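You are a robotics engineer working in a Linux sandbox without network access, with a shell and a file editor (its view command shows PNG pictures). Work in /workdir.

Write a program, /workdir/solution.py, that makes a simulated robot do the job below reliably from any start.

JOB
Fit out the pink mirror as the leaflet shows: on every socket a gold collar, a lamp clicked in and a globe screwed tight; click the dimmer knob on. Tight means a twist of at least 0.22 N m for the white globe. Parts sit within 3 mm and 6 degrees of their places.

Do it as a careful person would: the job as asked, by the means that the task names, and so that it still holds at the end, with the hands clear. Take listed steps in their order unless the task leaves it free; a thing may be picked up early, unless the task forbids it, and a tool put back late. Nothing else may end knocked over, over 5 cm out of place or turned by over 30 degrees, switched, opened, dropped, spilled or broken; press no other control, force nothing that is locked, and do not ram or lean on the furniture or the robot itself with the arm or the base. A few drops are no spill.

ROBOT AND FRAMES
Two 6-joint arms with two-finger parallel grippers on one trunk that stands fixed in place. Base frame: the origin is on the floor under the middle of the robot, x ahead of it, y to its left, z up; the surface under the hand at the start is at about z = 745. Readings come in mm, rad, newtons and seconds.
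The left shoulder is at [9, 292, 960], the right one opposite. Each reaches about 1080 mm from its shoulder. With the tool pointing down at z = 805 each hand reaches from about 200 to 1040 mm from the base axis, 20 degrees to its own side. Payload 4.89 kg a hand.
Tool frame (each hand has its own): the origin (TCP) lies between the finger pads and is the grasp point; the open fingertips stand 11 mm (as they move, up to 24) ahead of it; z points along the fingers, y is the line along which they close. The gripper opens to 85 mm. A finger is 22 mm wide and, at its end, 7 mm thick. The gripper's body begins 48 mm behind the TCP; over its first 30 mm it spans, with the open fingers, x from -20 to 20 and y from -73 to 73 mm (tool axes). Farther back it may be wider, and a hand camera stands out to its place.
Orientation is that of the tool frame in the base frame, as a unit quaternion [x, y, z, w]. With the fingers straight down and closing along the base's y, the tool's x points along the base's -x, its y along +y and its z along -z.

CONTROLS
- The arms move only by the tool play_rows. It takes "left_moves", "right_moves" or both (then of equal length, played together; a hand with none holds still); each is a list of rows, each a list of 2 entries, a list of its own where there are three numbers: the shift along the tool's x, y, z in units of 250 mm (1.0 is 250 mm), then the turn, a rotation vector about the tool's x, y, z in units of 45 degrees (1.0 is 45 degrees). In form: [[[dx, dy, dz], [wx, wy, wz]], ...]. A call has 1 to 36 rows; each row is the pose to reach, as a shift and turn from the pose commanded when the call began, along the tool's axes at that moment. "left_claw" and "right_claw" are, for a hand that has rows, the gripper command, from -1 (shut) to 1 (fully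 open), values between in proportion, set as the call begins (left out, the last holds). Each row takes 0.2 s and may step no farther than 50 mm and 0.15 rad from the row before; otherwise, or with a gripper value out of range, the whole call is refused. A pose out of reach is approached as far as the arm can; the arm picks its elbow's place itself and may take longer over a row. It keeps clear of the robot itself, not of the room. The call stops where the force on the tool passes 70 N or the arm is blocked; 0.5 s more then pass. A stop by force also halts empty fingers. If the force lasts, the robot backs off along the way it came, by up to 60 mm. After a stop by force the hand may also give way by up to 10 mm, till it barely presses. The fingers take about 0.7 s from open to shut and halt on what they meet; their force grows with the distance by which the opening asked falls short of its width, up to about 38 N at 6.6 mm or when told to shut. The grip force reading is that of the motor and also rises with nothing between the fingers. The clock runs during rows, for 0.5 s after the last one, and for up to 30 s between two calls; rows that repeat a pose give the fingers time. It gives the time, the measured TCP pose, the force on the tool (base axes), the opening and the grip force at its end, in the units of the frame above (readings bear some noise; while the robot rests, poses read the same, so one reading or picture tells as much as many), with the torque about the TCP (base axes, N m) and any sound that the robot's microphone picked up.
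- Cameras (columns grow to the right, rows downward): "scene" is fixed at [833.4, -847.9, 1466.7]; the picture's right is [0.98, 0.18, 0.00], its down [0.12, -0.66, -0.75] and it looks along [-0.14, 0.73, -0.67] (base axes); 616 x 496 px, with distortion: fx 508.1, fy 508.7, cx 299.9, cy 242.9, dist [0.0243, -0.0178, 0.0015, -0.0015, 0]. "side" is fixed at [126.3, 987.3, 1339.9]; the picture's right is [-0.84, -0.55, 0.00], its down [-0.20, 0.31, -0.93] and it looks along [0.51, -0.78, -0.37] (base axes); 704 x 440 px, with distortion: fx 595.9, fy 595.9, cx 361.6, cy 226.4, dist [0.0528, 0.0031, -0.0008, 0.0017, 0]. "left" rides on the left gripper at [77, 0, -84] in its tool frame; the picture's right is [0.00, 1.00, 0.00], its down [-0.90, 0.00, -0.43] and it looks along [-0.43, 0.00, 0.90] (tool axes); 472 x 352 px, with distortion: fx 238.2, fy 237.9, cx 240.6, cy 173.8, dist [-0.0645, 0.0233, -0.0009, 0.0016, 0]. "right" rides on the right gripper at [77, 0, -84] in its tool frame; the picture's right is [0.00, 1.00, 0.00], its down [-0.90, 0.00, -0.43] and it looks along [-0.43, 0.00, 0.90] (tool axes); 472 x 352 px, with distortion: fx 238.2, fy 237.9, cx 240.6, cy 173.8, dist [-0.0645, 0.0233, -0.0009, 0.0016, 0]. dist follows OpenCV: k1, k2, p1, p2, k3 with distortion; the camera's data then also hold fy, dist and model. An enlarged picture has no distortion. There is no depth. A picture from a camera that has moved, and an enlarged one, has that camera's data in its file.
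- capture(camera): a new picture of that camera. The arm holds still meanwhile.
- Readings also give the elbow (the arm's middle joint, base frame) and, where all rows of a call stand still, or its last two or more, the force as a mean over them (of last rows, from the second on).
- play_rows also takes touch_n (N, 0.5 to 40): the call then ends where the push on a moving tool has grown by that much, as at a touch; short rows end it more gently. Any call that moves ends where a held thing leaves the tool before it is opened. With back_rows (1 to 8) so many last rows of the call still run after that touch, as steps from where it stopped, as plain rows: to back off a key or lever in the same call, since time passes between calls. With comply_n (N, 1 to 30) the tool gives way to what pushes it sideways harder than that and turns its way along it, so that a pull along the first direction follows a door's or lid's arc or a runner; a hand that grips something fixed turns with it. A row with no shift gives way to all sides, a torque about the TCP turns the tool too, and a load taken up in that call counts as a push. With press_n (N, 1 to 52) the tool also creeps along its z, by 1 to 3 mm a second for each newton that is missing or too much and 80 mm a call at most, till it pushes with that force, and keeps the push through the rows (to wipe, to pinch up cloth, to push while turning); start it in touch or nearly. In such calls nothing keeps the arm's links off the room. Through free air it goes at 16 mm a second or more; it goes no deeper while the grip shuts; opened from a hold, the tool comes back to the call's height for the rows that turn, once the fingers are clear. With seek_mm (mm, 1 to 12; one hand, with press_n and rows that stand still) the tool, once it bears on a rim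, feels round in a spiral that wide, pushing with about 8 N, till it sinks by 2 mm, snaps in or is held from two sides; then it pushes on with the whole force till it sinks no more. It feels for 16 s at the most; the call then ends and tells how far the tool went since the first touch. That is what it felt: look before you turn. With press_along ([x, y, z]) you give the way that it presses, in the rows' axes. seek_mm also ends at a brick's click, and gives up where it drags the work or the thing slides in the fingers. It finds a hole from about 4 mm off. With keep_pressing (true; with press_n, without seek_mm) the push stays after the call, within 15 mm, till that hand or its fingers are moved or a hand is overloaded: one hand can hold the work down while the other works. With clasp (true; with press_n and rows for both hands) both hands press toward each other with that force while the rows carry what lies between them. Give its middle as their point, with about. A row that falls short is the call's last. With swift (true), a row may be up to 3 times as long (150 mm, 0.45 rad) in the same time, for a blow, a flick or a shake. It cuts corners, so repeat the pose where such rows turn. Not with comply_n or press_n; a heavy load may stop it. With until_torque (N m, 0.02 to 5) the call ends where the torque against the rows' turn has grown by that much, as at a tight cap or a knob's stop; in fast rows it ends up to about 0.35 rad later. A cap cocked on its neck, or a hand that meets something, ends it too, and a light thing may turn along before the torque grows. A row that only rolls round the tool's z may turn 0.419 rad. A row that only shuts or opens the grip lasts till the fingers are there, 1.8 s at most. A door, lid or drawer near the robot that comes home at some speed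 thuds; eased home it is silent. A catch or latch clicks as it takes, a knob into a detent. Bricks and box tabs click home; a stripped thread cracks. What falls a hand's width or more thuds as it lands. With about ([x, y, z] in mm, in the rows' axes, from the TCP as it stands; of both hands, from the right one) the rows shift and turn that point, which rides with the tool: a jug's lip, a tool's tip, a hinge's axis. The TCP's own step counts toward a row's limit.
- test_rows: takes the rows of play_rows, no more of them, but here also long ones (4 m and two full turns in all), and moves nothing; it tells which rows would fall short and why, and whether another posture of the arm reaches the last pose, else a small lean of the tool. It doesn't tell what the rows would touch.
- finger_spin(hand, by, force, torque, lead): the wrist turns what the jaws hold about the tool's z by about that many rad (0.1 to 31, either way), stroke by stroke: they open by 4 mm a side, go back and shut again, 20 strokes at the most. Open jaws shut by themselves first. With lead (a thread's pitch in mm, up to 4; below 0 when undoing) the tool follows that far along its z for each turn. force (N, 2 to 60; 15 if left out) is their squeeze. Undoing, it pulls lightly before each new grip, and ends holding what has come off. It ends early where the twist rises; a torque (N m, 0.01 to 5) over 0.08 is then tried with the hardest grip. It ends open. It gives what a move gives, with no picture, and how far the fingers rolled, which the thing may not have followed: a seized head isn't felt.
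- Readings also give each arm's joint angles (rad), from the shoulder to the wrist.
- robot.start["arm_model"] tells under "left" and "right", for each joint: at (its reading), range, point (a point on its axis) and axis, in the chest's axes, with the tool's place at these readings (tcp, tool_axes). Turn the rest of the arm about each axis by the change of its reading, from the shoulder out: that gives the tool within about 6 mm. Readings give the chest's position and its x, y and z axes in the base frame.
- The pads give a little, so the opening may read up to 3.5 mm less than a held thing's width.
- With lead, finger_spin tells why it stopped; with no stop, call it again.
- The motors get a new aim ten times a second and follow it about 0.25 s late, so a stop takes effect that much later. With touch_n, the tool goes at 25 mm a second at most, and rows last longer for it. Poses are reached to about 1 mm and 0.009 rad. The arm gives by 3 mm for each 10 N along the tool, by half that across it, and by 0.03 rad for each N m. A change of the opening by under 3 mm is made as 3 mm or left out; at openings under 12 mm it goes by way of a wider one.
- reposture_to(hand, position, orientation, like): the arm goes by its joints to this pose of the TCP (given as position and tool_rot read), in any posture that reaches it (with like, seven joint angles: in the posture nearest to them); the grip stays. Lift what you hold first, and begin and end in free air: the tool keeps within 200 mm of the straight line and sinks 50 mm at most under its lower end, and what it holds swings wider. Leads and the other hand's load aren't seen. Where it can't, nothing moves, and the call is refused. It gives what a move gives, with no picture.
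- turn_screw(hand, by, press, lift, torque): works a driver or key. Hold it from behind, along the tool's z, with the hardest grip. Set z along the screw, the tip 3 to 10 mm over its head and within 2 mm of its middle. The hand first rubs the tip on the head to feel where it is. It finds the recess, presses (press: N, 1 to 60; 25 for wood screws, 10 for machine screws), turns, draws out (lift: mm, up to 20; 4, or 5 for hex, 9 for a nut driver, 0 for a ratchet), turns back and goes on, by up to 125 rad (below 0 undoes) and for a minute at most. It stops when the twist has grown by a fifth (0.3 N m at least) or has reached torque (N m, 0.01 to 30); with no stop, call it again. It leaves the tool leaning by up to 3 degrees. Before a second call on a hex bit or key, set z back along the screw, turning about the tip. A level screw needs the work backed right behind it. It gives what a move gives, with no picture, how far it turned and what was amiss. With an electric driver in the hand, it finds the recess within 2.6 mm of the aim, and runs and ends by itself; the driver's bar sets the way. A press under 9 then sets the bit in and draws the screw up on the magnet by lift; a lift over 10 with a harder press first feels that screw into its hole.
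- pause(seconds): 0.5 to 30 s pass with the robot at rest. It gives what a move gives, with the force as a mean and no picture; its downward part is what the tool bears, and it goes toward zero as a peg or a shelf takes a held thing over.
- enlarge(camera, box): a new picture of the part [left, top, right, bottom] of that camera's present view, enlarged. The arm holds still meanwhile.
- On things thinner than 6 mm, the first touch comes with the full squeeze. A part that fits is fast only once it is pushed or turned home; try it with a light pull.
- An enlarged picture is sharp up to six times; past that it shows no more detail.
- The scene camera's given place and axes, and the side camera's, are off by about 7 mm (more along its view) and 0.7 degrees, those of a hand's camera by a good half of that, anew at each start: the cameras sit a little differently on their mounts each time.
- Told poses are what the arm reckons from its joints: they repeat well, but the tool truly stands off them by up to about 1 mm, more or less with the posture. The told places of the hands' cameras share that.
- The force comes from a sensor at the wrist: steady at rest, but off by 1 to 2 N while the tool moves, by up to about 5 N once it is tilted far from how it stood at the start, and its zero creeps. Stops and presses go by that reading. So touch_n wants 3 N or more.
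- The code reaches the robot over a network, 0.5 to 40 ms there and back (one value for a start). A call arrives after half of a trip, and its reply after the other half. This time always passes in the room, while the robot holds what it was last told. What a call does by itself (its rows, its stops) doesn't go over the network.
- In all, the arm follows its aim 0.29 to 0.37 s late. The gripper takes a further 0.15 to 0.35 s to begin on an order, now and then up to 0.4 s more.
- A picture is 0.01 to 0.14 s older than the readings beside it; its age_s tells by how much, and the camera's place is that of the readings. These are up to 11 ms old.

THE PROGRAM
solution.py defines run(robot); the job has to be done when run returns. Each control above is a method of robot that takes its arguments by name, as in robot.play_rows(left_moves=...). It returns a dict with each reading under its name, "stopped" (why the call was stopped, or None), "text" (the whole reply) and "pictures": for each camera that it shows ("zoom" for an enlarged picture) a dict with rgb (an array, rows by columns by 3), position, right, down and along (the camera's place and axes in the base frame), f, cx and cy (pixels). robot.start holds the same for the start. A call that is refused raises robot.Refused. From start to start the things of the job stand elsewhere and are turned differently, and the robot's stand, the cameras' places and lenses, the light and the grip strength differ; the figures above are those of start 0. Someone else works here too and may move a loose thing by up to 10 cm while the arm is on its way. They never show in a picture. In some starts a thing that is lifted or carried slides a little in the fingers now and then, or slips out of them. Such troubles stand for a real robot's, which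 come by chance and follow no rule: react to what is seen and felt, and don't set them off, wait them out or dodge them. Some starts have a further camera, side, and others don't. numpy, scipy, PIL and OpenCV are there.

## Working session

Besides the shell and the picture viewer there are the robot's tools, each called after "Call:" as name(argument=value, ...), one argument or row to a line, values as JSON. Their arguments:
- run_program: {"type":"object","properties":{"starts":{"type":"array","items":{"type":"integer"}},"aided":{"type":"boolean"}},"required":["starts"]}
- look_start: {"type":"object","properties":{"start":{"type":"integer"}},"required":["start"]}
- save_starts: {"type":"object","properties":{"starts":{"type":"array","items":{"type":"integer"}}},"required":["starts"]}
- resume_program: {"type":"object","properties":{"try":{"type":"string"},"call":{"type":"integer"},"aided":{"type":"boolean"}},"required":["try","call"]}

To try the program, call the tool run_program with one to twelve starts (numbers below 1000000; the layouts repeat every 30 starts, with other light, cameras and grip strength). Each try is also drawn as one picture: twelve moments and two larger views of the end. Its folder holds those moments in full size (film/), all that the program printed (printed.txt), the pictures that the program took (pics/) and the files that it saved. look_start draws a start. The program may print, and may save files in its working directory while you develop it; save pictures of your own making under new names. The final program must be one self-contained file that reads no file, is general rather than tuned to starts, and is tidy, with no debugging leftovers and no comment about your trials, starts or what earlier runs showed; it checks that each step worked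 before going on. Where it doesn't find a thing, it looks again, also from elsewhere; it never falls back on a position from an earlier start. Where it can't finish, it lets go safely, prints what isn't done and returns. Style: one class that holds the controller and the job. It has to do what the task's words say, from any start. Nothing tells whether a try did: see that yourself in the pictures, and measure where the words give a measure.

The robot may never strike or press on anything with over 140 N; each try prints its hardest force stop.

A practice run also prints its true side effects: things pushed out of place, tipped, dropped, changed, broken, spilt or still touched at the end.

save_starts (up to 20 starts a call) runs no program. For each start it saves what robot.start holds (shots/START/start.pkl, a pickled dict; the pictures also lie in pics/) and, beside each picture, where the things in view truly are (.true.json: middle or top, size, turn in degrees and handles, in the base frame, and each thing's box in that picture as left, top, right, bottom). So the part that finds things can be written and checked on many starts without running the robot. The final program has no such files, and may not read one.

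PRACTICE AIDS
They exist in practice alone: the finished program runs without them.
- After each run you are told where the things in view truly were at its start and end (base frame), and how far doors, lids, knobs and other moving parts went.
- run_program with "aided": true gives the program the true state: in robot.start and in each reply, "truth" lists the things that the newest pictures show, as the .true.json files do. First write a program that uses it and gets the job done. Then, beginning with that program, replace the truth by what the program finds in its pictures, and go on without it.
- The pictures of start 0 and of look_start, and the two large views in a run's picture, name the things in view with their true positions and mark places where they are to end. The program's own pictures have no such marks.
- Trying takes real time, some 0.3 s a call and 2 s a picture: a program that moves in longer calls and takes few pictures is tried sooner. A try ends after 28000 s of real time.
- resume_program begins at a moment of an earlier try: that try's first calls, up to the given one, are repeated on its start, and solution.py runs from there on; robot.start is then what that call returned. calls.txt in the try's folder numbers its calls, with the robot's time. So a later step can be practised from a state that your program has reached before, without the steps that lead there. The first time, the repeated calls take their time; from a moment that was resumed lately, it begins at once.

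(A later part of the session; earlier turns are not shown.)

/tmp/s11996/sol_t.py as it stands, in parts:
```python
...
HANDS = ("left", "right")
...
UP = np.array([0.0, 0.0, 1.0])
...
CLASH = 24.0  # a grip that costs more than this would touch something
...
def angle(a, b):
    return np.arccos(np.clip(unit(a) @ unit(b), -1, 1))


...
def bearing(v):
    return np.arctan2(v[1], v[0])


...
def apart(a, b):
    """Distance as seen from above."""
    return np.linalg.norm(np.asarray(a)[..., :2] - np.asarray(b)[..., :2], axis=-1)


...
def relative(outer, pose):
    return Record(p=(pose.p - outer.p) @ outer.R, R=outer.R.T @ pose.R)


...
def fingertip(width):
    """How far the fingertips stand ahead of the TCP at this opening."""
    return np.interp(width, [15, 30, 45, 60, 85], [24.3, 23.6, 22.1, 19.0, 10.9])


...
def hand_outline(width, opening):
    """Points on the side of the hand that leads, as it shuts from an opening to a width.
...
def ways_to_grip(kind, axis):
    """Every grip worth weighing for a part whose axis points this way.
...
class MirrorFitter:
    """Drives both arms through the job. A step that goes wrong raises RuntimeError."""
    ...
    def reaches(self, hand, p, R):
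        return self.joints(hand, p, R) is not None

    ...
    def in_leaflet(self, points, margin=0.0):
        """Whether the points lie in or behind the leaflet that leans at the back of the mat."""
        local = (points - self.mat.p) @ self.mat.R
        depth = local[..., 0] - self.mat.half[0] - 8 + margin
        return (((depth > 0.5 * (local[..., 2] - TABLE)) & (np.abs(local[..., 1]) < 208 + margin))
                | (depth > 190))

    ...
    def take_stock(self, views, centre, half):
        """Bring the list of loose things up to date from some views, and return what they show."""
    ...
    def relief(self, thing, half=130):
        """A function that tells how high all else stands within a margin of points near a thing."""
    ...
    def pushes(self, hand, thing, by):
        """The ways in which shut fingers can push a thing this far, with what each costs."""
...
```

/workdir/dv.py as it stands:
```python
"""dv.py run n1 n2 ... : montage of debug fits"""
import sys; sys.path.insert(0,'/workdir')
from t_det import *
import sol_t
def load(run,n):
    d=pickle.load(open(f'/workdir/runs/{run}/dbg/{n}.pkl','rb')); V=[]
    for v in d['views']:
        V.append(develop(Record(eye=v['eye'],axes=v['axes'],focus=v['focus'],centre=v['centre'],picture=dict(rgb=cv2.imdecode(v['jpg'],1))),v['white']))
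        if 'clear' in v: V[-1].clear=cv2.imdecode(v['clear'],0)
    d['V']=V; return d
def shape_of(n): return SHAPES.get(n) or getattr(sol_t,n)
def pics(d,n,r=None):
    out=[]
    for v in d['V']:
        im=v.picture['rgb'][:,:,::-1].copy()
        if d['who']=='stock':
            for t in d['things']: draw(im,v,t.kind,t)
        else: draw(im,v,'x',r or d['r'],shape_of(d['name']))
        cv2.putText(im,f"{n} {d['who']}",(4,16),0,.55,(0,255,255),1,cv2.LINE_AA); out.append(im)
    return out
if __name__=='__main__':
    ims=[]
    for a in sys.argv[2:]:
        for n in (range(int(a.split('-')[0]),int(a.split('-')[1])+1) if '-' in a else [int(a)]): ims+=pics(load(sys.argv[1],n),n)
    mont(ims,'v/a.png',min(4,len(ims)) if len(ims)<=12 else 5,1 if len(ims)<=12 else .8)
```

```bash
cd /workdir && sed -n 330,420p src/a_head.py; cat t_plan.py; cat src/dev.py; cat ed.py
```

```text
    offset leads from the part's origin to the TCP.
    """
    grips = []

    def add(use, R, point, width, depths, cost):
        """Add grips whose fingertips go these depths past a point of the part."""
        lean = np.degrees(angle(R[:, 2], -UP))
        for shallower, depth in enumerate(depths):
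            for play, tightness in ((13, 0), (6, 2)):
                grips.append(Record(use=use, R=R, width=width, opening=width + play,
                                    offset=point + R[:, 2] * (depth - fingertip(width)),
                                    cost=cost + 0.06 * lean + 2 * shallower ** 2 + tightness))

    leans = [rot([0, lean, 0]) for lean in np.radians([0, 12, -12, 24, -24, 36, -36])]
    if axis[2] > 0.75:
        width, depths = {"collar": (41, (-1.3, -3, -4.5)), "knob": (25, (-3, -6, -9)),
                         "lamp": (13.5, (-13,)), "globe": (44, (-17.8,))}[kind]
        height = max(0, -depths[0] - 3)
        for direction in heading(turns(24)):
            add("fit", frame(-axis, direction), 0 * axis, width, depths, 0)
            for lean in leans[:5]:
                R = frame(-UP, direction) @ lean
                if abs(R[:, 1] @ axis) < 0.15 and kind != "lamp":
                    add("shift", R, axis * height, width, np.add(depths, height), 1)
        return grips
    width, depths, heights, skews = {
        "collar": (41, (8, 4), (4.5,), (0,)), "knob": (25, (10, 6), (-5, 8), (0,)),
        "lamp": (15, (6.2, 4.7, 3.4), (0, 6, 12, 20, 27, -5), (0, 10, -10)),
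        "globe": (44, (14, 9, 5), (30.5,), (0, 12, -12, 24, -24, 35, -35))}[kind]
    for skew in skews:
        for way in (-1, 1):
            for lean in leans:
                R = spin(np.radians(skew)) @ frame(-UP, way * axis) @ lean
                spread = np.degrees(angle(R[:, 2], -axis))
                passes = kind != "collar" and way < 0 and 80 < spread < 122 and abs(skew) < 30
                for height in heights:
                    add("pass" if passes and height == heights[0] else "shift", R, axis * height,
                        width, depths, 0.06 * abs(skew) + 0.08 * abs(spread - 94))
    if kind == "lamp" and abs(axis[2]) < 0.3:
        for way in (-1, 1):
            R = frame(-UP, way * np.cross(UP, axis))
            for aside in (0, 6, -6):
                add("shift", R, axis * 9.5 + R[:, 0] * aside, 35, depths[:2], 3 + abs(aside) / 6)
    return grips


# ---------------------------------------------------------------- pictures

def place_camera(picture, mount):
    """The camera of a picture, corrected for how it sits on its mount (shift and turn)."""
    u, _, vt = np.linalg.svd(np.column_stack([picture[k] for k in ("right", "down", "along")]))
    return Record(eye=np.asarray(picture["position"]) + u @ vt @ mount[:3],
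                  axes=u @ vt @ rot(mount[3:]), focus=picture["f"],
                  centre=np.array([picture["cx"], picture["cy"]]), picture=picture)


def table_colour(picture):
    """The colour of the plain, light surfaces that fill most of a wide picture."""
    rgb = picture["rgb"].reshape(-1, 3) + 1.0
    light = rgb[rgb.sum(1) > np.median(rgb.sum(1))]
    return np.median(light / light[:, 1:2], 0) * np.median(light[:, 1])


def develop(view, white):
    """Add to a view the masks of its tints and its edge field (doubled-angle gradient)."""
    blur = np.interp(view.focus, [400, 1400], [0.9, 1.3])
    rgb = cv2.GaussianBlur((view.picture["rgb"] / white).astype(np.float32), (0, 0), blur)
    total = rgb.sum(-1) + 0.1
    red, yellow = (rgb[..., 0] - rgb[..., 1]) / total, (rgb[..., 1] - rgb[..., 2]) / total
    masks = dict(gold=(yellow > 0.12) | ((yellow > 0.04) & (total > 3.8)),
                 yellow=yellow > 0.19,
                 brown=(yellow > 0.04) & (yellow < 0.15) & (red > 0.03) & (total < 3.8),
                 pink=(red > 0.05) & (yellow < 0.03),
                 blue=red + yellow < -0.08,
                 white=(np.abs(red) < 0.04) & (np.abs(yellow) < 0.045) & (total > 1.2),
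                 black=(red + yellow > -0.1) & (yellow < 0.05) & (red < 0.04) & (total < 1.7))
    view.tints = {name: mask.astype(np.float32) for name, mask in masks.items()}
    gx, gy = (cv2.Sobel(np.sqrt(rgb), cv2.CV_32F, *order) for order in ((1, 0), (0, 1)))
    noise = 8 * np.median((gx * gx + gy * gy).sum(-1)) + 0.003
    view.edges = np.dstack([(gx * gx - gy * gy).sum(-1), (2 * gx * gy).sum(-1)]) / noise
    view.clear = np.pad(np.ones(np.subtract(total.shape, 6), np.uint8), 3)
    return view


def project(view, points):
    local = (points - view.eye) @ view.axes
    return local[..., :2] / np.maximum(local[..., 2:], 1.0) * view.focus + view.centre


def sample(image, pixels, kind=cv2.INTER_LINEAR):
    grid = pixels.reshape(len(pixels), -1, 2).astype(np.float32)
"""t_plan.py RUN n : replay a close-up, list grips and the nudge"""
from dv import *
import glob
run,n=sys.argv[1:3]; d=load(run,n)
j=MirrorFitter(Record(start=pickle.load(open('shots/0/start.pkl','rb'))))
for k in('level','mat','mirror','fitted'): setattr(j,k,d[k])
for t in j.take_stock(d['V'],d['centre'],d['half']):
    if t.kind=='holder' or apart(t.core,d['centre'])>30: continue
    print(t.kind,t.core,t.R[:,2].round(2),'q%.2f'%t.quality)
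    for g in j.grips(t): print('  ',g.hand,g.use,'%.1f'%g.cost,'open',g.opening,'lean %.0f'%np.degrees(angle(g.R[:,2],-UP)),'tip',g.p+g.R[:,2]*fingertip(g.width),'h %.0f'%((g.p+g.R[:,2]*fingertip(g.width)-t.p)@t.R[:,2]))
    j.travel=lambda h,g,o: (print('   push from',g.p-UP*64.3),j.aim.__setitem__(h,g)); j.feel=lambda h,s,st: print('   feel',s); j.move=j.slide=lambda *a,**k:0
    t0=time.time(); j.nudge(nearer_hand(t.core),t); print(time.time()-t0)
    print('spots',j.free_spots(t.core)[:3])


# ================================================================ DEV ONLY
import pickle, time, copy, sys, os, glob, traceback
np.set_printoptions(precision=1, suppress=True, linewidth=200)
LOG = open('log.txt', 'w', buffering=1)
class Spy:
    def __init__(s, robot):
        s.r = robot; s.start = robot.start; s.Refused = robot.Refused; s.n = 0; s.t = robot.start['t']; s.real = 0; s.truth = robot.start.get('truth')
    def __getattr__(s, name):
        def f(**kw):
            t0 = time.time(); r = getattr(s.r, name)(**kw); s.n += 1; s.real += time.time() - t0
            s.t = r.get('t', s.t); s.truth = r.get('truth', s.truth)
            if name not in ('enlarge', 'capture'):
                h = 'left' if 'left_moves' in kw or kw.get('hand') == 'left' else 'right'
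                extra = [l for l in r['text'].split('\n') if l != r['stopped'] and not l.startswith(('t:', 'stops so far', 'left_', 'right_', 'chest', 'left joints', 'right joints'))]
                fr = sys._getframe(1); st = []
                while fr and fr.f_code.co_name not in ('fit_one', 'run', 'work', 'g'):
                    if fr.f_code.co_name not in ('call', 'play', 'g', 'move', 'slide'): st.append(fr.f_code.co_name)
                    fr = fr.f_back
                opts = ' '.join('%s=%s' % (k.replace('left_', '').replace('right_', ''), round(v, 2) if isinstance(v, float) else v) for k, v in kw.items() if 'moves' not in k and k != 'press_along')
                LOG.write('  #%d t%.1f r%.1f %s %s n%d %s p%s F%s T%s w%s/%.0f q%.2f %s %s\n' % (s.n, s.t, time.time() - t0, '<'.join(st[:2]), h[0], len(kw.get(h + '_moves', [])), opts, r[h + '_position'], r[h + '_wrist_force'], r[h + '_torque'][2], r[h + '_width'], r[h + '_gripper_force'], r[h + '_joint angles'][6], (r['stopped'] or '')[:75].replace('stopped in ', '').replace(' hand): the', ')'), extra or ''))
            return r
        return f
os.makedirs('dbg', exist_ok=True); os.makedirs('ck', exist_ok=True)
_fit = fit; SPY = []; NF = [0]
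def slim(v):
    return dict(jpg=cv2.imencode('.jpg', v.picture['rgb'], [cv2.IMWRITE_JPEG_QUALITY, 97, cv2.IMWRITE_JPEG_SAMPLING_FACTOR, cv2.IMWRITE_JPEG_SAMPLING_FACTOR_444])[1], eye=v.eye, axes=v.axes, focus=v.focus, centre=v.centre, white=v.white, clear=cv2.imencode('.png', v.clear)[1])
_develop = develop
def develop(view, white):
    view.white = white; return _develop(view, white)
def fit(shape, views, p, R, reaches, *hold):
    r = _fit(shape, views, p, R, reaches, *hold); who = sys._getframe(1).f_code.co_name
    def dump(who=who):
        name = [k for k, v in dict(SHAPES, BLADED_LAMP=BLADED_LAMP, SOCKET=SOCKET, LAMP_ON_SOCKET=LAMP_ON_SOCKET, SHAFT=SHAFT, GLASS=GLASS).items() if v is shape]; name = (name + [k for k, v in UNTINTED.items() if v is shape] + ['?'])[0]
        NF[0] += 1; p0 = np.reshape(p, (-1, 3)).mean(0); R0 = np.reshape(R, (-1, 3, 3))[0]
        LOG.write('  FIT%d %s %s q%.2f d%s tilt%.1f\n' % (NF[0], who, name, r.quality, r.p - p0, np.degrees(angle(r.R[:, 2], R0[:, 2]))))
        pickle.dump(dict(who=who, name=name, views=[slim(v) for v in views], p=p, R=R, reaches=reaches, hold=hold, r=r), open('dbg/%d.pkl' % NF[0], 'wb'))
    if who == '<genexpr>': LAST[id(r)] = (r, dump)
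    elif who not in ('recognise', 'resting', 'adjust_camera', 'find_mirror'): dump()
    return r
LAST = {}
def tilt(R): return np.degrees(angle(R[:, 2], UP))
class Dev(MirrorFitter):
    def note(s, *a): LOG.write('@t%.0f r%.0f ' % (s.robot.t, time.time() - s.T0) + ' '.join(map(str, a)) + '\n')
    def save(s):
        pickle.dump({k: v for k, v in vars(s).items() if k not in ('robot', 'T0')}, open('ck/%.1f.pkl' % s.now['t'], 'wb'))
    def take_stock(s, views, centre, half):
        new = super().take_stock(views, centre, half); NF[0] += 1
        pickle.dump(dict(who='stock', views=[slim(v) for v in views], centre=centre, half=half, things=new, level=s.level, mat=s.mat, mirror=s.mirror, fitted=s.fitted), open('dbg/%d.pkl' % NF[0], 'wb'))
        LOG.write('  STOCK%d ' % NF[0] + '; '.join('%s%s %.0f q%.2f' % (t.kind[0], t.core.round().astype(int), tilt(t.R), t.quality) for t in new) + '\n')
        return new
    def fit_all(s):
        try: return super().fit_all()
        except InterruptedError: s.note('GIVING UP'); return False
    def fit_one(s, kind):
        if s.mishaps > 11: raise InterruptedError
        s.save(); s.note('fit_one', kind, 'vacant', s.vacant(kind), 'known', len(s.loose(kind)), 'ck %.1f' % s.now['t'])
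        super().fit_one(kind)
    def pick(s, g):
        s.note('pick', g.thing.kind, g.thing.core, 'tilt %.0f' % tilt(g.thing.R), g.hand, g.use, 'cost %.1f lean %.0f open %.0f' % (g.cost, 180 - tilt(g.R), g.opening), 'place', g.place); super().pick(g); s.inhand(g.hand)
    def nudge(s, h, t):
        c = t.core.copy(); s.note('nudge', h, t.kind, c); r = super().nudge(h, t); s.note('nudged', r, t.core - c); return r
    def inhand(s, h): s.note('held', h, s.held[h].p, 'axis', (s.held[h].R[:, 2] * 57.3), 'blade %.0f' % np.degrees(bearing(s.held[h].R[:, 0])))
    def gauge_for_fitting(s, h): super().gauge_for_fitting(h); s.inhand(h)
    def update_held(s, h, seen):
        if id(seen) in LAST: LAST[id(seen)][1]('gauge')
        LAST.clear(); super().update_held(h, seen)
    def has_slid(s, h):
        r = super().has_slid(h); s.inhand(h)
        if r: s.note('SLID')
        return r
    def attempt(s, step, *a):
        def g():
            try: step(*a)
            except Exception as e: s.note('TROUBLE', type(e).__name__, e); raise
        return super().attempt(g)
    def line_up(s, h, place):
        m = super().line_up(h, place); s.note('middle', m, 'off', m - s.post(place).p); return m
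    def short_of_home(s, h):
        d = super().short_of_home(h); LOG.write('  short %.1f\n' % d); return d
    def install(s, h, place):
        s.save(); s.note('install', h, place, 'ck %.1f' % s.now['t']); super().install(h, place); s.note('DONE')
    def calibrate(s, h):
        super().calibrate(h); s.note('cal', h, s.arms[h].mount[:3], np.degrees(s.arms[h].mount[3:]), s.level, s.mirror.p, np.degrees(bearing(s.mirror.R[:, 0])))
def make(robot, src=None):
    spy = Spy(robot)
    if src is None: j = Dev(spy)
    else:
        j = Dev.__new__(Dev); j.robot = spy
        f = min(glob.glob(f'/workdir/runs/{src}/ck/*.pkl'), key=lambda f: abs(float(os.path.basename(f)[:-4]) - robot.start['t']))
        j.nudges = []; j.unsure = {k: set() for k in PLACES}; print('resume', f, robot.start['t']); vars(j).update(pickle.load(open(f, 'rb')))
    j.T0 = time.time(); return j
H,J,W,D='src/a_head.py','src/b_job.py','src/b_work.py','src/dev.py'
def sub(path, old, new):
    s=open(path).read()
    assert s.count(old)==1, (path, s.count(old), old[:70])
    open(path,'w').write(s.replace(old,new))
```

```bash
cd /workdir && cat lg.sh chk.sh; W=220 ./lg.sh 041_start166 600 700 | head -60
```

```text
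#!/bin/bash
# lg.sh RUN from_t to_t [extra grep -v]
awk -v a=$2 -v b=$3 '{ if (match($0,/t[0-9]+\.?[0-9]* r/)) { t=substr($0,RSTART+1,RLENGTH-3)+0 } if (t>=a && t<=b) print }' runs/$1/log.txt | grep -v "${4:-ZZZZ}" | sed 's/ r[0-9.]* / /; s/force on the tool changed.*as/touch/; s/torque grew by.*com/TORQUE/; s/, / /g; s/  */ /g' | cut -c1-${W:-200}
#!/bin/bash
# chk.sh PREFIX : one line per run: snaps, other sounds, stops outside touches, least final torque, troubles
for d in runs/$1_*; do L=$d/log.txt
echo "$(basename $d) snaps $(grep -c 'heard: snap' $L) other[$(grep -oE 'heard: [^s][a-z, ]*' $L | cut -c8- | tr '\n' ' ')] minT $(grep -B1 'set_grip<let_go' $L | grep 'roll<tighten' | sed -E 's/.* T([-0-9.]*) .*/\1/' | sort -n | awk '{n++; if(n==1)m=$1} END{print m" of "n}') seeks $(grep -c seek_mm $L) reinstalls $(grep -c 'install<install' $L) nudges $(grep -c ' nudged True' $L) slid $(grep -c SLID $L) maxcost $(grep -oE 'cost [-0-9.]*' $L | cut -c6- | sort -n | tail -1)"
grep TROUBLE $L | sed -E 's/ r[0-9]+ TROUBLE RuntimeError//' | cut -c1-110 | sed 's/^/     /'
done
 #376 t601.0 hand_over r n3 claw=1.0 p[530.0 -34.7 923.1] F[-0.1 -1.3 -0.3] T-0.04 w85.0/0 q-1.35 
 FIT83 gauge lamp q0.57 d[-0.8 0.7 -1.4] tilt2.6
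 FIT84 find_blade BLADED_LAMP q0.59 d[ 0.2 0. -0. ] tilt0.3
@t601 held left [ 1. 2.4 37.9] axis [ -1.7 -2.2 -57.2] blade 76
@t601 install left 5 ck 601.0
 #379 t605.4 park<travel r n17 p[449.8 -739.5 961.9] F[-0.5 -0.7 0.3] T-0.01 w85.0/0 q-0.27 
 #380 t607.7 travel<hover l n8 p[647.7 -110.9 910.0] F[-0.1 0.3 0.0] T0.01 w13.6/28 q0.33 
 FIT85 hover SOCKET q0.74 d[-1.5 1.6 0. ] tilt0.0
 FIT86 gauge lamp q0.55 d[ 0.1 -0.8 -0. ] tilt1.3
@t608 held left [ 0.7 1.7 37.9] axis [ -0.5 -1.9 -57.3] blade 76
 #383 t609.5 settle<line_up l n5 p[626.9 -104.9 853.1] F[-0.2 -0.2 0.7] T0.03 w13.6/28 q0.33 
@t610 middle [ 626.7 -103.9 803.6] off [-0.7 0.8 0. ]
 short 11.6
 #384 t611.0 feel<lower l n8 touch_n=5 p[627.1 -104.7 850.4] F[-0.1 0.1 1.4] T0.02 w13.6/28 q0.33 row 5 (left) touch w 
 short 8.9
 #385 t616.0 press<click_in l n12 press_n=30 seek_mm=4 p[626.7 -102.9 841.8] F[-1.1 -1.2 1.5] T0.03 w13.3/28 q0.32 row 12 (left hand): it sank and bears again or is held from two ['the left tool went since the first touc
 #386 t616.9 press<click_in l n1 p[626.7 -102.9 841.8] F[-1.2 -0.7 0.2] T0.02 w13.3/28 q0.32 
 #387 t618.1 set_grip<let_go l n1 claw=-0.25 p[626.7 -102.9 841.8] F[0.0 0.3 0.3] T0.04 w32.5/0 q0.32 
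 #388 t619.2 back_off<let_go l n2 p[627.4 -100.5 887.0] F[-0.3 0.2 -0.2] T0.01 w32.5/0 q0.32 
@t619 DONE
@t619 fit_one lamp vacant [4] known 1 ck 619.2
 #389 t622.8 travel<look_down l n14 claw=1.0 p[931.9 216.1 905.7] F[-0.4 0.3 0.1] T0.02 w85.0/0 q0.37 
 #391 t625.2 travel<look_down l n8 claw=1.0 p[919.3 298.4 905.7] F[-0.4 0.1 0.2] T0.02 w85.0/0 q0.28 
 #393 t627.3 travel<look_down l n7 claw=1.0 p[865.6 235.1 905.5] F[0.0 0.6 0.2] T0.03 w85.0/0 q0.36 
 STOCK87 l[908 248 752] 93 q0.57
@t627 nudge left lamp [907.5 247.8 751.6]
@t627 nudged False [0. 0. 0.]
@t627 pick lamp [907.5 247.8 751.6] tilt 93 left pass cost 60.9 lean 12 open 21 place 4
 #395 t632.4 travel<pick l n15 claw=-0.51 p[907.5 234.5 821.0] F[-0.6 0.1 0.8] T0.04 w21.7/0 q1.52 
 FIT88 pick lamp q0.69 d[ 0. -0.4 0. ] tilt0.5
 #397 t633.5 feel<pick l n10 touch_n=5 p[907.3 234.5 818.7] F[-1.4 -0.3 1.5] T0.03 w21.3/0 q1.52 row 3 (left) touch w 
@t634 TROUBLE RuntimeError the fingers met something beside the lamp
 #398 t634.6 back_off<free_hands l n2 p[908.9 243.4 862.6] F[-0.6 -0.3 0.6] T0.03 w21.7/0 q1.51 
@t635 fit_one lamp vacant [4] known 1 ck 634.6
 #399 t639.8 travel<look_down l n22 claw=1.0 p[898.6 196.7 905.5] F[-0.4 0.2 -0.1] T0.03 w85.0/0 q-0.59 
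 #401 t642.3 travel<look_down l n9 claw=1.0 p[948.8 266.5 906.0] F[-0.3 0.3 -0.1] T0.02 w85.0/0 q-0.68 
 #403 t644.5 travel<look_down l n7 claw=1.0 p[874.0 275.9 905.9] F[0.1 0.4 0.3] T0.02 w85.0/0 q-0.69 
 STOCK89 l[907 248 752] 93 q0.66
@t644 nudge left lamp [907.4 248. 751.6]
@t644 nudged False [0. 0. 0.]
@t644 pick lamp [907.4 248. 751.6] tilt 93 left pass cost 60.9 lean 12 open 21 place 4
 #405 t651.2 travel<pick l n22 claw=-0.51 p[907.6 233.5 820.4] F[-0.7 0.0 0.8] T0.06 w20.3/0 q1.54 
 FIT90 pick lamp q0.66 d[ 0.1 -0.4 0. ] tilt0.2
 #407 t652.7 feel<pick l n10 touch_n=5 p[907.0 233.6 812.7] F[-1.9 0.3 1.9] T0.0 w20.3/0 q1.54 row 4 (left) touch w 
@t653 TROUBLE RuntimeError the fingers met something beside the lamp
 #408 t653.8 back_off<free_hands l n2 p[907.6 242.8 856.7] F[-0.7 0.2 0.5] T0.02 w20.3/0 q1.53 
@t654 fit_one lamp vacant [4] known 1 ck 653.8
 #409 t658.5 travel<look_down l n20 claw=1.0 p[924.4 198.7 905.5] F[-0.2 0.2 0.0] T0.03 w85.0/0 q-0.10 
 #411 t661.1 travel<look_down l n9 claw=1.0 p[942.2 287.1 906.1] F[0.0 -0.1 0.1] T0.03 w85.0/0 q-0.20 
 #413 t663.2 travel<look_down l n7 claw=1.0 p[864.5 256.6 906.2] F[0.3 0.5 -0.2] T0.05 w85.0/0 q-0.17 
 STOCK91 l[907 248 752] 93 q0.61
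@t663 nudge left lamp [907.5 248.1 751.6]
@t663 nudged False [0. 0. 0.]
@t663 pick lamp [907.5 248.1 751.6] tilt 93 left pass cost 60.9 lean 12 open 21 place 4
 #415 t668.9 travel<pick l n19 claw=-0.51 p[907.3 234.6 820.4] F[-0.7 0.0 0.9] T0.04 w20.6/0 q1.53 
 FIT92 pick lamp q0.67 d[ 0.1 -0.7 0. ] tilt0.4
 #417 t670.9 feel<pick l n10 touch_n=5 p[906.8 234.4 801.7] F[-1.7 0.1 1.2] T0.02 w21.3/0 q1.53 row 7 (left) touch w 
@t671 TROUBLE RuntimeError the fingers met something beside the lamp
 #418 t671.9 back_off<free_hands l n2 p[907.3 243.6 845.7] F[-0.7 0.3 0.6] T0.04 w20.6/0 q1.52 
@t672 fit_one lamp vacant [4] known 1 ck 671.9
```

```bash
cd /workdir && python3 dv.py 041_start166 87-88 && ls runs/041_start166 runs/041_start166/film | head -40
```

```text
runs/041_start166:
calls.txt
ck
dbg
film
film.png
log.txt
pics
printed.txt
solution.py

runs/041_start166/film:
00_0s.png
01_55s.png
02_102s.png
03_167s.png
04_264s.png
05_418s.png
06_687s.png
07_851s.png
08_1052s.png
09_1298s.png
10_1598s.png
11_1934s.png
```

View /workdir/v/a.png

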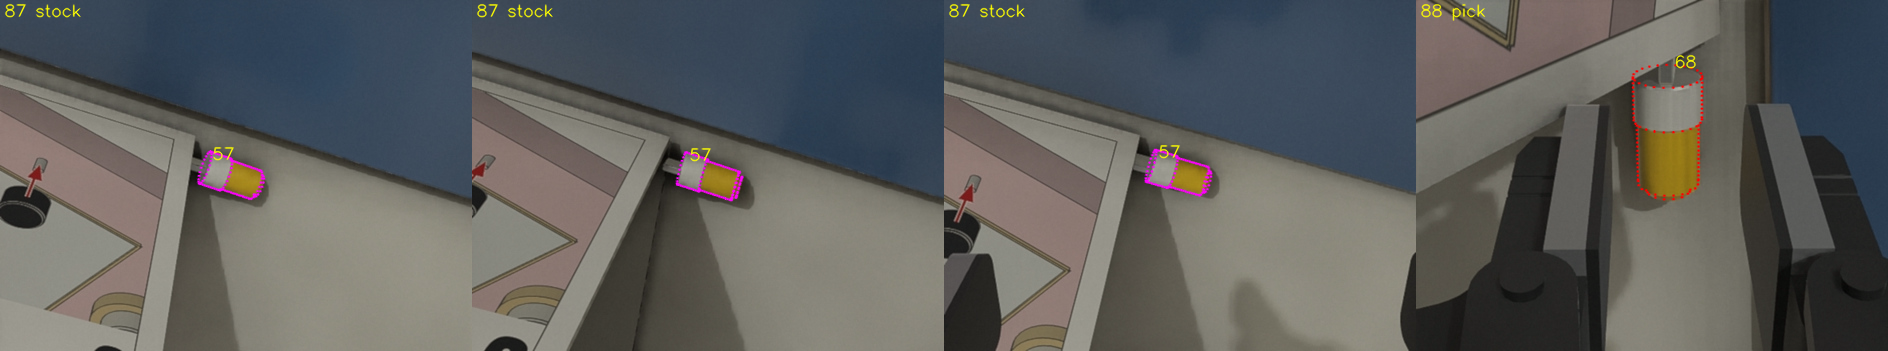

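```bash
cd /workdir && cat > t_plan2.py <<'EOF'
"""t_plan2.py RUN n : replay a close-up, list grips and their cost parts"""
from dv import *
import glob
run,n=sys.argv[1:3]; d=load(run,n)
j=MirrorFitter(Record(start=pickle.load(open('shots/0/start.pkl','rb'))))
for k in('level','mat','mirror','fitted'): setattr(j,k,d[k])
print('mat',j.mat.p,j.mat.half,np.degrees(bearing(j.mat.R[:,0])))
for t in j.take_stock(d['V'],d['centre'],d['half']):
    if t.kind=='holder' or apart(t.core,d['centre'])>30: continue
    print(t.kind,t.core,t.R[:,2].round(2),'q%.2f'%t.quality,'local',relative(j.mat,t).p - [j.mat.half[0],0,0])
    for g in j.grips(t): print('  ',g.hand,g.use,'%.1f'%g.cost,'open',g.opening,'lean %.0f'%np.degrees(angle(g.R[:,2],-UP)),'tip',g.p+g.R[:,2]*fingertip(g.width),'h %.0f'%((g.p+g.R[:,2]*fingertip(g.width)-t.p)@t.R[:,2]))
    grips, height = ways_to_grip(t.kind, t.R[:, 2]), j.relief(t)
    points = np.array([t.p + g.offset + hand_outline(g.width, g.opening) @ g.R.T for g in grips])
    c0=np.array([g.cost for g in grips]); c1=0*c0; c2=0*c0
    for margin, penalty in ((-8, 200), (-2, CLASH + 1), (2, 4), (7, 4)): c1+=penalty*j.in_leaflet(points,margin).any(1)
    for margin, air, penalty, rate in ((1, 0.6, CLASH + 1, 5), (2, 0.9, 4, 0),(4, 0.9, 1.5, 0)):
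        depth = (height(points, margin) + air - points[..., 2]).max(1); c2 += (depth > 0) * (penalty + rate * depth)
    tot=c0+c1+c2
    for i in np.argsort(tot)[:25]:
        g=grips[i]; p=t.p+g.offset
        print(g.use,'%.1f %.1f %.1f'%(c0[i],c1[i],c2[i]),'w',g.width,g.opening,'z',g.R[:,2].round(2),'x',g.R[:,0].round(2),'h %.0f'%((p+g.R[:,2]*fingertip(g.width)-t.p)@t.R[:,2]),[j.reaches(h,p+UP*50,g.R) for h in HANDS])
    for h in HANDS: print(h,[(round(p.cost,1),p.way.round(2)) for p in j.pushes(h,t,25.)])
EOF
python3 t_plan2.py 041_start166 87
```

```text
mat [723.   11.  753.6] [164. 380.] 0.0
lamp [907.5 247.8 751.6] [ 0.   1.  -0.1] q0.58 local [ 19.7 218.8  -1.1]
   left shift 44.6 open 21 lean 0 tip [907.6 249.8 748.1] h 20
   left pass 60.9 open 21 lean 12 tip [906.7 229.1 749.2] h -1
shift 10.1 0.0 34.6 w 15 21 z [ 0.  0. -1.] x [0. 1. 0.] h 20 [True, False]
shift 10.1 0.0 34.6 w 15 21 z [ 0.  0. -1.] x [-0. -1.  0.] h 20 [True, False]
shift 4.1 0.0 41.1 w 15 21 z [ 0.  0. -1.] x [-0. -1.  0.] h 20 [True, False]
shift 4.1 0.0 41.1 w 15 21 z [ 0.  0. -1.] x [0. 1. 0.] h 20 [True, False]
shift 10.1 0.0 36.4 w 15 21 z [ 0.  0. -1.] x [-0. -1.  0.] h 27 [True, False]
shift 10.1 0.0 36.4 w 15 21 z [ 0.  0. -1.] x [0. 1. 0.] h 27 [True, False]
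shift 4.1 0.0 42.9 w 15 21 z [ 0.  0. -1.] x [0. 1. 0.] h 27 [True, False]
shift 4.1 0.0 42.9 w 15 21 z [ 0.  0. -1.] x [-0. -1.  0.] h 27 [True, False]
shift 10.1 8.0 32.5 w 15 21 z [ 0.  0. -1.] x [-0. -1.  0.] h 12 [True, False]
shift 10.1 8.0 32.5 w 15 21 z [ 0.  0. -1.] x [0. 1. 0.] h 12 [True, False]
shift 2.1 0.0 48.6 w 15 21 z [ 0.  0. -1.] x [0. 1. 0.] h 20 [True, False]
shift 2.1 0.0 48.6 w 15 21 z [ 0.  0. -1.] x [-0. -1.  0.] h 20 [True, False]
shift 4.1 8.0 39.0 w 15 21 z [ 0.  0. -1.] x [-0. -1.  0.] h 12 [True, False]
shift 4.1 8.0 39.0 w 15 21 z [ 0.  0. -1.] x [0. 1. 0.] h 12 [True, False]
shift 2.1 0.0 50.4 w 15 21 z [ 0.  0. -1.] x [0. 1. 0.] h 27 [True, False]
shift 2.1 0.0 50.4 w 15 21 z [ 0.  0. -1.] x [-0. -1.  0.] h 27 [True, False]
shift 10.7 8.0 34.6 w 15 21 z [ 0.  0. -1.] x [-0.1  1.   0. ] h 20 [True, False]
shift 4.7 8.0 41.1 w 15 21 z [ 0.  0. -1.] x [-0.1  1.   0. ] h 20 [True, False]
shift 10.7 8.0 36.4 w 15 21 z [ 0.  0. -1.] x [-0.1  1.   0. ] h 27 [True, False]
shift 4.7 8.0 42.9 w 15 21 z [ 0.  0. -1.] x [-0.1  1.   0. ] h 27 [True, False]
shift 11.8 0.0 44.2 w 15 21 z [-0.  -0.2 -1. ] x [-0.  -1.   0.2] h 11 [True, False]
shift 11.8 0.0 44.2 w 15 21 z [-0.  -0.2 -1. ] x [ 0.   1.  -0.2] h 11 [True, False]
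shift 5.8 0.0 50.5 w 15 21 z [-0.  -0.2 -1. ] x [ 0.   1.  -0.2] h 11 [True, False]
shift 5.8 0.0 50.5 w 15 21 z [-0.  -0.2 -1. ] x [-0.  -1.   0.2] h 11 [True, False]
shift 12.3 0.0 44.2 w 15 21 z [ 0.  -0.2 -1. ] x [-0.1  1.  -0.2] h 11 [True, False]
left []
right []
```

```bash
cd /workdir && grep -n "seek_mm" runs/041_start166/log.txt | cut -c1-420; echo; grep -n "feel<click_in" runs/0[34]*/log.txt | cut -c1-200; echo; grep -B6 -A5 "feel<click_in" runs/041_start166/log.txt | cut -c1-330
```

```text
243:  #215 t314.0 r71.3 press<click_in r n12 press_n=30 seek_mm=4 p[780.8, -105.6, 841.5] F[-0.2, -5.5, 8.5] T-0.03 w13.6/28 q-0.48  ['the right tool went since the first touch: [-1.0, 0.0, -1.5]']
288:  #252 t381.9 r33.6 press<click_in r n12 press_n=30 seek_mm=4 p[780.5, 126.0, 840.7] F[-1.8, 0.1, 0.6] T0.02 w13.6/28 q-1.22 row 12 (right hand): it sank and bears again, or is held from tw ['the right tool went since the first touch: [-2.1, 0.4, -1.5]', 'heard: snap']
388:  #337 t532.4 r20.9 press<click_in l n12 press_n=30 seek_mm=4 p[704.6, 126.5, 837.5] F[0.5, -1.0, 2.0] T0.02 w13.3/29 q0.00 row 12 (left hand): it sank and bears again, or is held from two ['the left tool went since the first touch: [-1.3, 0.6, -12.4]', 'heard: snap']
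444:  #385 t616.0 r21.7 press<click_in l n12 press_n=30 seek_mm=4 p[626.7, -102.9, 841.8] F[-1.1, -1.2, 1.5] T0.03 w13.3/28 q0.32 row 12 (left hand): it sank and bears again, or is held from two ['the left tool went since the first touch: [-0.3, 1.8, -8.6]', 'heard: snap']
766:  #677 t1289.7 r30.1 press<click_in r n12 press_n=30 seek_mm=4 p[628.6, 123.9, 840.5] F[-3.5, -0.2, 0.5] T-0.01 w13.3/28 q0.77 row 12 (right hand): it sank and bears again, or is held from tw ['the right tool went since the first touch: [0.7, -1.4, -1.4]', 'heard: snap']

runs/032_start56/log.txt:389:  #335 t490.1 r2.0 feel<click_in l n8 touch_n=5 p[700.2, -104.5, 851.7] F[0.2, 0.4, 0.3] T0.0 w13.2/38 q-1.27  
runs/037_start35/log.txt:475:  #410 t653.5 r3.6 feel<click_in r n8 touch_n=5 p[579.1, -2.8, 843.7] F[-3.6, -5.1, 0.9] T-0.02 w13.2/29 q0.27  
runs/038_start48/log.txt:278:  #243 t363.6 r3.9 feel<click_in r n8 touch_n=5 p[683.2, 170.0, 848.1] F[-0.2, 0.0, -0.2] T0.0 w13.2/28 q0.38  
runs/038_start53/log.txt:899:  #779 t1221.5 r5.4 feel<click_in r n8 touch_n=5 p[619.1, 60.6, 813.8] F[0.0, 0.1, -0.8] T0.0 w24.3/30 q-0.17 row 8 (right) force on the tool changed by as much as  
runs/038_start53/log.txt:916:  #790 t1240.7 r4.7 feel<click_in r n8 touch_n=5 p[619.3, 61.8, 815.5] F[0.4, -0.6, -0.2] T-0.02 w24.3/29 q-0.65  
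runs/040_start152/log.txt:474:  #411 t676.8 r5.8 feel<click_in r n8 touch_n=5 p[619.6, -57.5, 847.3] F[-1.1, 4.8, -0.2] T0.0 w13.3/31 q0.76  
runs/040_start154/log.txt:364:  #313 t466.4 r5.2 feel<click_in r n8 touch_n=5 p[659.7, 172.9, 845.4] F[-2.7, 0.8, 0.2] T-0.04 w13.3/35 q0.42 row 8 (right) force on the tool changed by as much as  
runs/040_start159/log.txt:370:  #318 t498.8 r4.4 feel<click_in l n8 touch_n=5 p[598.2, 49.3, 844.4] F[2.7, -0.2, -0.2] T0.0 w13.2/30 q-1.40 row 8 (left) force on the tool changed by as much as w 
runs/040_start164/log.txt:901:  #779 t1234.2 r8.1 feel<click_in r n8 touch_n=5 p[518.5, -89.2, 815.1] F[0.2, -0.3, 0.0] T0.01 w24.5/34 q-0.76  
runs/040_start164/log.txt:918:  #791 t1255.5 r7.0 feel<click_in r n8 touch_n=5 p[519.1, -91.1, 815.6] F[0.3, 0.5, 0.2] T0.0 w24.5/34 q0.26  
runs/041_start166/log.txt:246:  #217 t316.6 r5.9 feel<click_in r n8 touch_n=5 p[780.6, -105.5, 842.3] F[0.9, -3.6, 0.9] T-0.02 w13.6/28 q-0.48 row 6 (right) force on the tool changed by as much as  
runs/041_start169/log.txt:430:  #376 t588.8 r7.7 feel<click_in l n8 touch_n=5 p[786.9, 174.3, 846.8] F[-2.4, 3.3, 0.1] T-0.05 w13.2/28 q0.34  

  short 10.7
  #214 t296.3 r3.4 feel<lower r n7 touch_n=5 p[782.2, -105.9, 849.4] F[-0.4, -0.3, -0.2] T-0.02 w13.6/28 q-0.55 row 5 (right) force on the tool changed by as much as  
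  short 6.4
  #215 t314.0 r71.3 press<click_in r n12 press_n=30 seek_mm=4 p[780.8, -105.6, 841.5] F[-0.2, -5.5, 8.5] T-0.03 w13.6/28 q-0.48  ['the right tool went since the first touch: [-1.0, 0.0, -1.5]']
  #216 t314.9 r3.6 press<click_in r n1  p[780.7, -105.5, 841.6] F[1.4, -4.6, 4.7] T-0.02 w13.6/28 q-0.48  
  short -1.4
  #217 t316.6 r5.9 feel<click_in r n8 touch_n=5 p[780.6, -105.5, 842.3] F[0.9, -3.6, 0.9] T-0.02 w13.6/28 q-0.48 row 6 (right) force on the tool changed by as much as  
  #218 t317.9 r2.6 set_grip<let_go r n1 claw=-0.25 p[779.5, -103.8, 842.3] F[-0.7, -0.4, -0.1] T-0.01 w32.5/0 q-0.48  
  #219 t318.9 r1.2 back_off<let_go r n2  p[779.8, -103.1, 886.8] F[-0.6, -0.5, 0.3] T0.0 w32.5/0 q-0.48  
@t319 r659 DONE
@t319 r659 fit_one lamp vacant [0, 2, 3, 4, 5] known 5 ck 318.9
  #220 t322.7 r4.3 travel<look_down r n13 claw=1.0 p[587.8, 247.1, 905.4] F[-0.4, -0.3, 0.1] T-0.01 w85.0/0 q-0.69  
```

```bash
cd /workdir && for r in 038_start53:1210:1260 040_start154:445:472 040_start159:478:504 041_start169:565:640; do IFS=: read a b c <<< "$r"; echo "== $a"; W=250 ./lg.sh $a $b $c 'travel<\|FIT\|park<' ; done; grep -h "lamp" runs/040_start154/printed.txt | head -3; ls runs/040_start154
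```

```text
== 038_start53
 #777 t1218.4 press<click_in r n12 press_n=30 seek_mm=4 p[618.8 60.6 808.4] F[1.1 0.3 1.9] T0.01 w24.3/30 q-0.17 row 12 (right hand): it sank and bears again or is held from tw ['the right tool went since the first touch: [0.7 0.5 -3.0]']
 #778 t1219.2 press<click_in r n1 p[618.8 60.6 808.4] F[0.6 0.5 1.1] T0.01 w24.3/30 q-0.17 
 short -3.3
 #779 t1221.5 feel<click_in r n8 touch_n=5 p[619.1 60.6 813.8] F[0.0 0.1 -0.8] T0.0 w24.3/30 q-0.17 row 8 (right) touch 
 #780 t1222.3 install<install r n1 p[619.7 60.4 858.2] F[0.9 0.3 -0.8] T0.01 w24.3/29 q-0.17 
@t1224 held right [-1.5 0.8 23.7] axis [ 7.7 -0.1 -56.8] blade -165
@t1224 SLID
 #784 t1226.1 settle<line_up r n5 p[619.9 62.2 823.0] F[0.5 0.2 0.1] T0.0 w24.3/30 q-0.65 
@t1226 middle [617.9 61.1 795.5] off [-0.2 0.2 0. ]
 short 14.8
 #785 t1228.5 feel<lower r n9 touch_n=5 p[619.8 62.5 809.1] F[-0.1 -0.8 0.6] T-0.01 w24.3/30 q-0.65 row 9 (right) touch 
 short 0.9
 #786 t1231.5 press<click_in r n12 press_n=25 p[619.8 62.6 808.9] F[-6.3 -5.7 25.2] T-0.02 w24.3/29 q-0.65 
 #787 t1232.3 press<click_in r n1 p[619.9 62.7 809.0] F[-2.6 -2.8 10.6] T-0.01 w24.3/30 q-0.65 
 #788 t1237.7 press<click_in r n12 press_n=30 seek_mm=4 p[619.3 61.8 809.0] F[0.1 -0.5 1.2] T-0.03 w24.3/30 q-0.65 row 12 (right hand): it sank and bears again or is held from tw ['the right tool went since the first touch: [-0.6 -1.0 -0.1]']
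 #789 t1238.5 press<click_in r n1 p[619.3 61.8 809.0] F[0.2 -0.2 0.1] T-0.02 w24.3/30 q-0.65 
 short 0.8
 #790 t1240.7 feel<click_in r n8 touch_n=5 p[619.3 61.8 815.5] F[0.4 -0.6 -0.2] T-0.02 w24.3/29 q-0.65 
 #791 t1241.5 install<install r n1 p[619.9 61.5 861.7] F[0.8 0.2 0.1] T-0.01 w24.3/30 q-0.65 
@t1244 held right [ 3. 0.8 14.8] axis [ 27.4 -0.1 -50.3] blade -163
@t1244 SLID
@t1244 TROUBLE RuntimeError the knob has tipped in the fingers
 #796 t1249.4 feel<set_down r n15 touch_n=5 p[520.9 67.6 771.4] F[-0.6 -0.9 1.2] T-0.03 w24.3/30 q-0.15 row 12 (right) touch 
 #797 t1250.2 set_down<free_hands r n1 p[520.9 67.6 771.4] F[-0.4 -0.7 -0.3] T-0.03 w24.3/30 q-0.15 
 #798 t1251.4 set_grip<let_go r n1 claw=-0.12 p[519.9 67.2 771.4] F[0.1 -1.2 -0.7] T-0.06 w37.2/0 q-0.16 
 #799 t1252.4 let_go<set_down r n2 p[535.4 82.6 810.7] F[-0.2 -1.3 -0.9] T-0.07 w37.2/0 q-0.15 
@t1252 fit_one knob vacant [6] known 1 ck 1252.4
 STOCK138 k[516 60 754] 16 q0.50
@t1257 pick knob [516.1 60. 754.1] tilt 16 right fit cost 0.7 lean 16 open 38 place 6
@t1260 TROUBLE RuntimeError the knob is not where it was
== 040_start154
 #310 t445.6 feel<lower r n7 touch_n=5 p[655.9 174.4 848.7] F[1.5 -0.1 -0.8] T-0.01 w13.3/34 q0.43 row 5 (right) touch 
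 short 7.1
 #311 t463.2 press<click_in r n12 press_n=30 seek_mm=4 p[657.5 173.2 842.1] F[-8.6 0.4 10.1] T-0.05 w13.3/34 q0.42 ['the right tool went since the first touch: [1.5 -1.5 -0.6]']
 #312 t464.1 press<click_in r n1 p[657.6 173.2 842.2] F[-7.7 1.0 4.9] T-0.05 w13.3/35 q0.42 
 short 0.6
 #313 t466.4 feel<click_in r n8 touch_n=5 p[659.7 172.9 845.4] F[-2.7 0.8 0.2] T-0.04 w13.3/35 q0.42 row 8 (right) touch 
 #314 t467.2 install<install r n1 p[660.8 171.7 889.8] F[0.6 -0.6 -0.7] T0.0 w13.3/34 q0.42 
== 040_start159
 #316 t495.6 press<click_in l n12 press_n=30 seek_mm=4 p[598.6 49.4 841.3] F[3.0 1.7 7.8] T0.02 w13.2/30 q-1.40 ['the left tool went since the first touch: [-3.2 -2.5 -1.2]']
 #317 t496.5 press<click_in l n1 p[598.7 49.3 841.4] F[3.1 2.4 4.4] T0.02 w13.2/30 q-1.40 
 short 0.7
 #318 t498.8 feel<click_in l n8 touch_n=5 p[598.2 49.3 844.4] F[2.7 -0.2 -0.2] T0.0 w13.2/30 q-1.40 row 8 (left) touch w 
 #319 t499.6 install<install l n1 p[596.9 49.0 888.7] F[-0.8 0.5 -1.1] T0.0 w13.5/30 q-1.40 
== 041_start169
 #371 t565.7 settle<line_up l n5 p[784.4 175.2 855.7] F[-0.4 0.1 0.1] T0.01 w13.2/28 q0.34 
 #372 t566.7 settle<line_up l n2 p[784.3 175.2 854.6] F[-0.8 -0.1 0.1] T0.01 w13.2/27 q0.34 
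@t567 middle [783.5 174.5 803.4] off [-0.2 -0.5 0. ]
 short 10.9
 #373 t568.3 feel<lower l n7 touch_n=5 p[784.4 175.1 850.0] F[-0.6 -0.2 -0.1] T-0.02 w13.2/28 q0.35 row 6 (left) touch w 
 short 6.3
 #374 t585.7 press<click_in l n12 press_n=30 seek_mm=4 p[784.9 175.3 842.7] F[-8.8 6.6 8.9] T-0.04 w13.2/28 q0.34 ['the left tool went since the first touch: [0.6 0.0 -2.4]']
 #375 t586.5 press<click_in l n1 p[785.2 175.2 842.8] F[-8.5 7.3 5.6] T-0.04 w13.2/28 q0.34 
 short -0.9
 #376 t588.8 feel<click_in l n8 touch_n=5 p[786.9 174.3 846.8] F[-2.4 3.3 0.1] T-0.05 w13.2/28 q0.34 
 #377 t589.7 install<install l n1 p[784.7 173.6 896.2] F[-0.2 -0.2 0.0] T-0.03 w13.2/28 q0.34 
 #379 t596.7 show<install r n20 claw=1.0 p[528.3 -38.1 929.4] F[0.9 -0.2 2.8] T0.06 w85.3/0 q-1.36 
 #382 t601.0 gauge_for_fitting<gauge_for_fitting l n17 p[529.6 28.7 917.8] F[-1.9 -0.9 0.4] T0.18 w13.2/28 q-2.40 
@t601 held left [ 0.8 0.6 39. ] axis [ -2.7 -0.2 -57.2] blade -78
@t610 held left [ 0.3 0.2 39. ] axis [ -2.5 -0.5 -57.2] blade -78
 #389 t612.2 settle<line_up l n5 p[782.8 172.4 854.3] F[-0.4 -0.2 -0.3] T0.0 w13.2/28 q0.35 
 #390 t613.2 settle<line_up l n2 p[782.4 174.6 853.4] F[-0.4 0.0 -0.1] T-0.02 w13.2/28 q0.36 
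@t613 middle [784.1 174.4 803.4] off [ 0.2 -0.2 0. ]
 short 11.0
 #391 t615.0 feel<lower l n8 touch_n=5 p[782.9 174.7 847.4] F[0.0 -0.3 0.1] T-0.01 w13.2/28 q0.36 row 6 (left) touch w 
 short 5.0
 #392 t623.8 press<click_in l n12 press_n=30 seek_mm=4 p[783.8 175.7 837.7] F[-0.8 0.0 3.5] T0.01 w13.2/28 q0.34 row 12 (left hand): it sank and bears again or is held from two ['the left tool went since the first touch: [0.8 1.1 -5.0]' 'heard: snap'
 #393 t624.6 press<click_in l n1 p[783.8 175.7 837.7] F[-0.1 -0.5 0.9] T0.0 w13.2/28 q0.34 
 #394 t626.0 set_grip<let_go l n1 claw=-0.25 p[783.8 175.7 837.7] F[-0.3 -0.5 0.2] T-0.01 w32.3/0 q0.34 
 #395 t627.1 back_off<let_go l n2 p[782.4 177.0 882.8] F[-0.4 -0.5 0.1] T-0.02 w32.3/0 q0.34 
@t627 DONE
@t627 fit_one lamp vacant [4 5] known 2 ck 627.1
 STOCK90 h[675 405 763] 0 q0.61; l[682 460 751] 93 q0.51
@t634 pick lamp [682.1 460.3 751.4] tilt 93 left shift cost 2.0 lean 0 open 28 place None
calls.txt
ck
dbg
film
film.png
log.txt
pics
printed.txt
solution.py
```

```bash
cd /workdir && cat src/d_x.py src/d_full.py src/c_run.py build.py; grep -n "install .* ck" runs/041_start166/log.txt | sed -n 7,8p; grep -B3 "install .* ck" runs/041_start166/log.txt | grep -A3 '#20[0-9]\|#21[0-9]' | cut -c1-150; grep -n "install .* ck 5[0-9][0-9]" runs/041_start169/log.txt; sed -n 205,216p runs/041_start166/calls.txt
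```

```text
def run(robot):
    j = make(robot, '038_start44'); j.unsure['lamp'] |= j.fitted['lamp']
    while j.unfinished()[0] == 'lamp' and j.mishaps < 5:
        if not j.attempt(j.fit_one, 'lamp'): j.attempt(j.free_hands)
    for h in HANDS: j.park(h)
def run(robot):
    j = make(robot); j.work(); print('sim', j.now['t'], 'real', round(time.time() - j.T0), 'mishaps', j.mishaps)


def run(robot):
    MirrorFitter(robot).work()
import sys
parts=['a_head','b_job','b_work']+sys.argv[1:]
open('/workdir/solution.py','w').write(''.join(open(f'/workdir/src/{p}.py').read() for p in parts))
231:@t285 r552 install right 1 ck 285.2
277:@t363 r734 install right 0 ck 362.9
415:@t557 r1072 install left 0 ck 557.3
205 285.2 s play_rows
206 285.3 s enlarge
207 285.3 s enlarge
208 289.7 s play_rows
209 291.9 s play_rows
210 292.0 s enlarge
211 292.0 s enlarge
212 293.7 s play_rows
213 294.8 s play_rows
214 296.3 s play_rows
215 314.0 s play_rows
216 314.9 s play_rows
```

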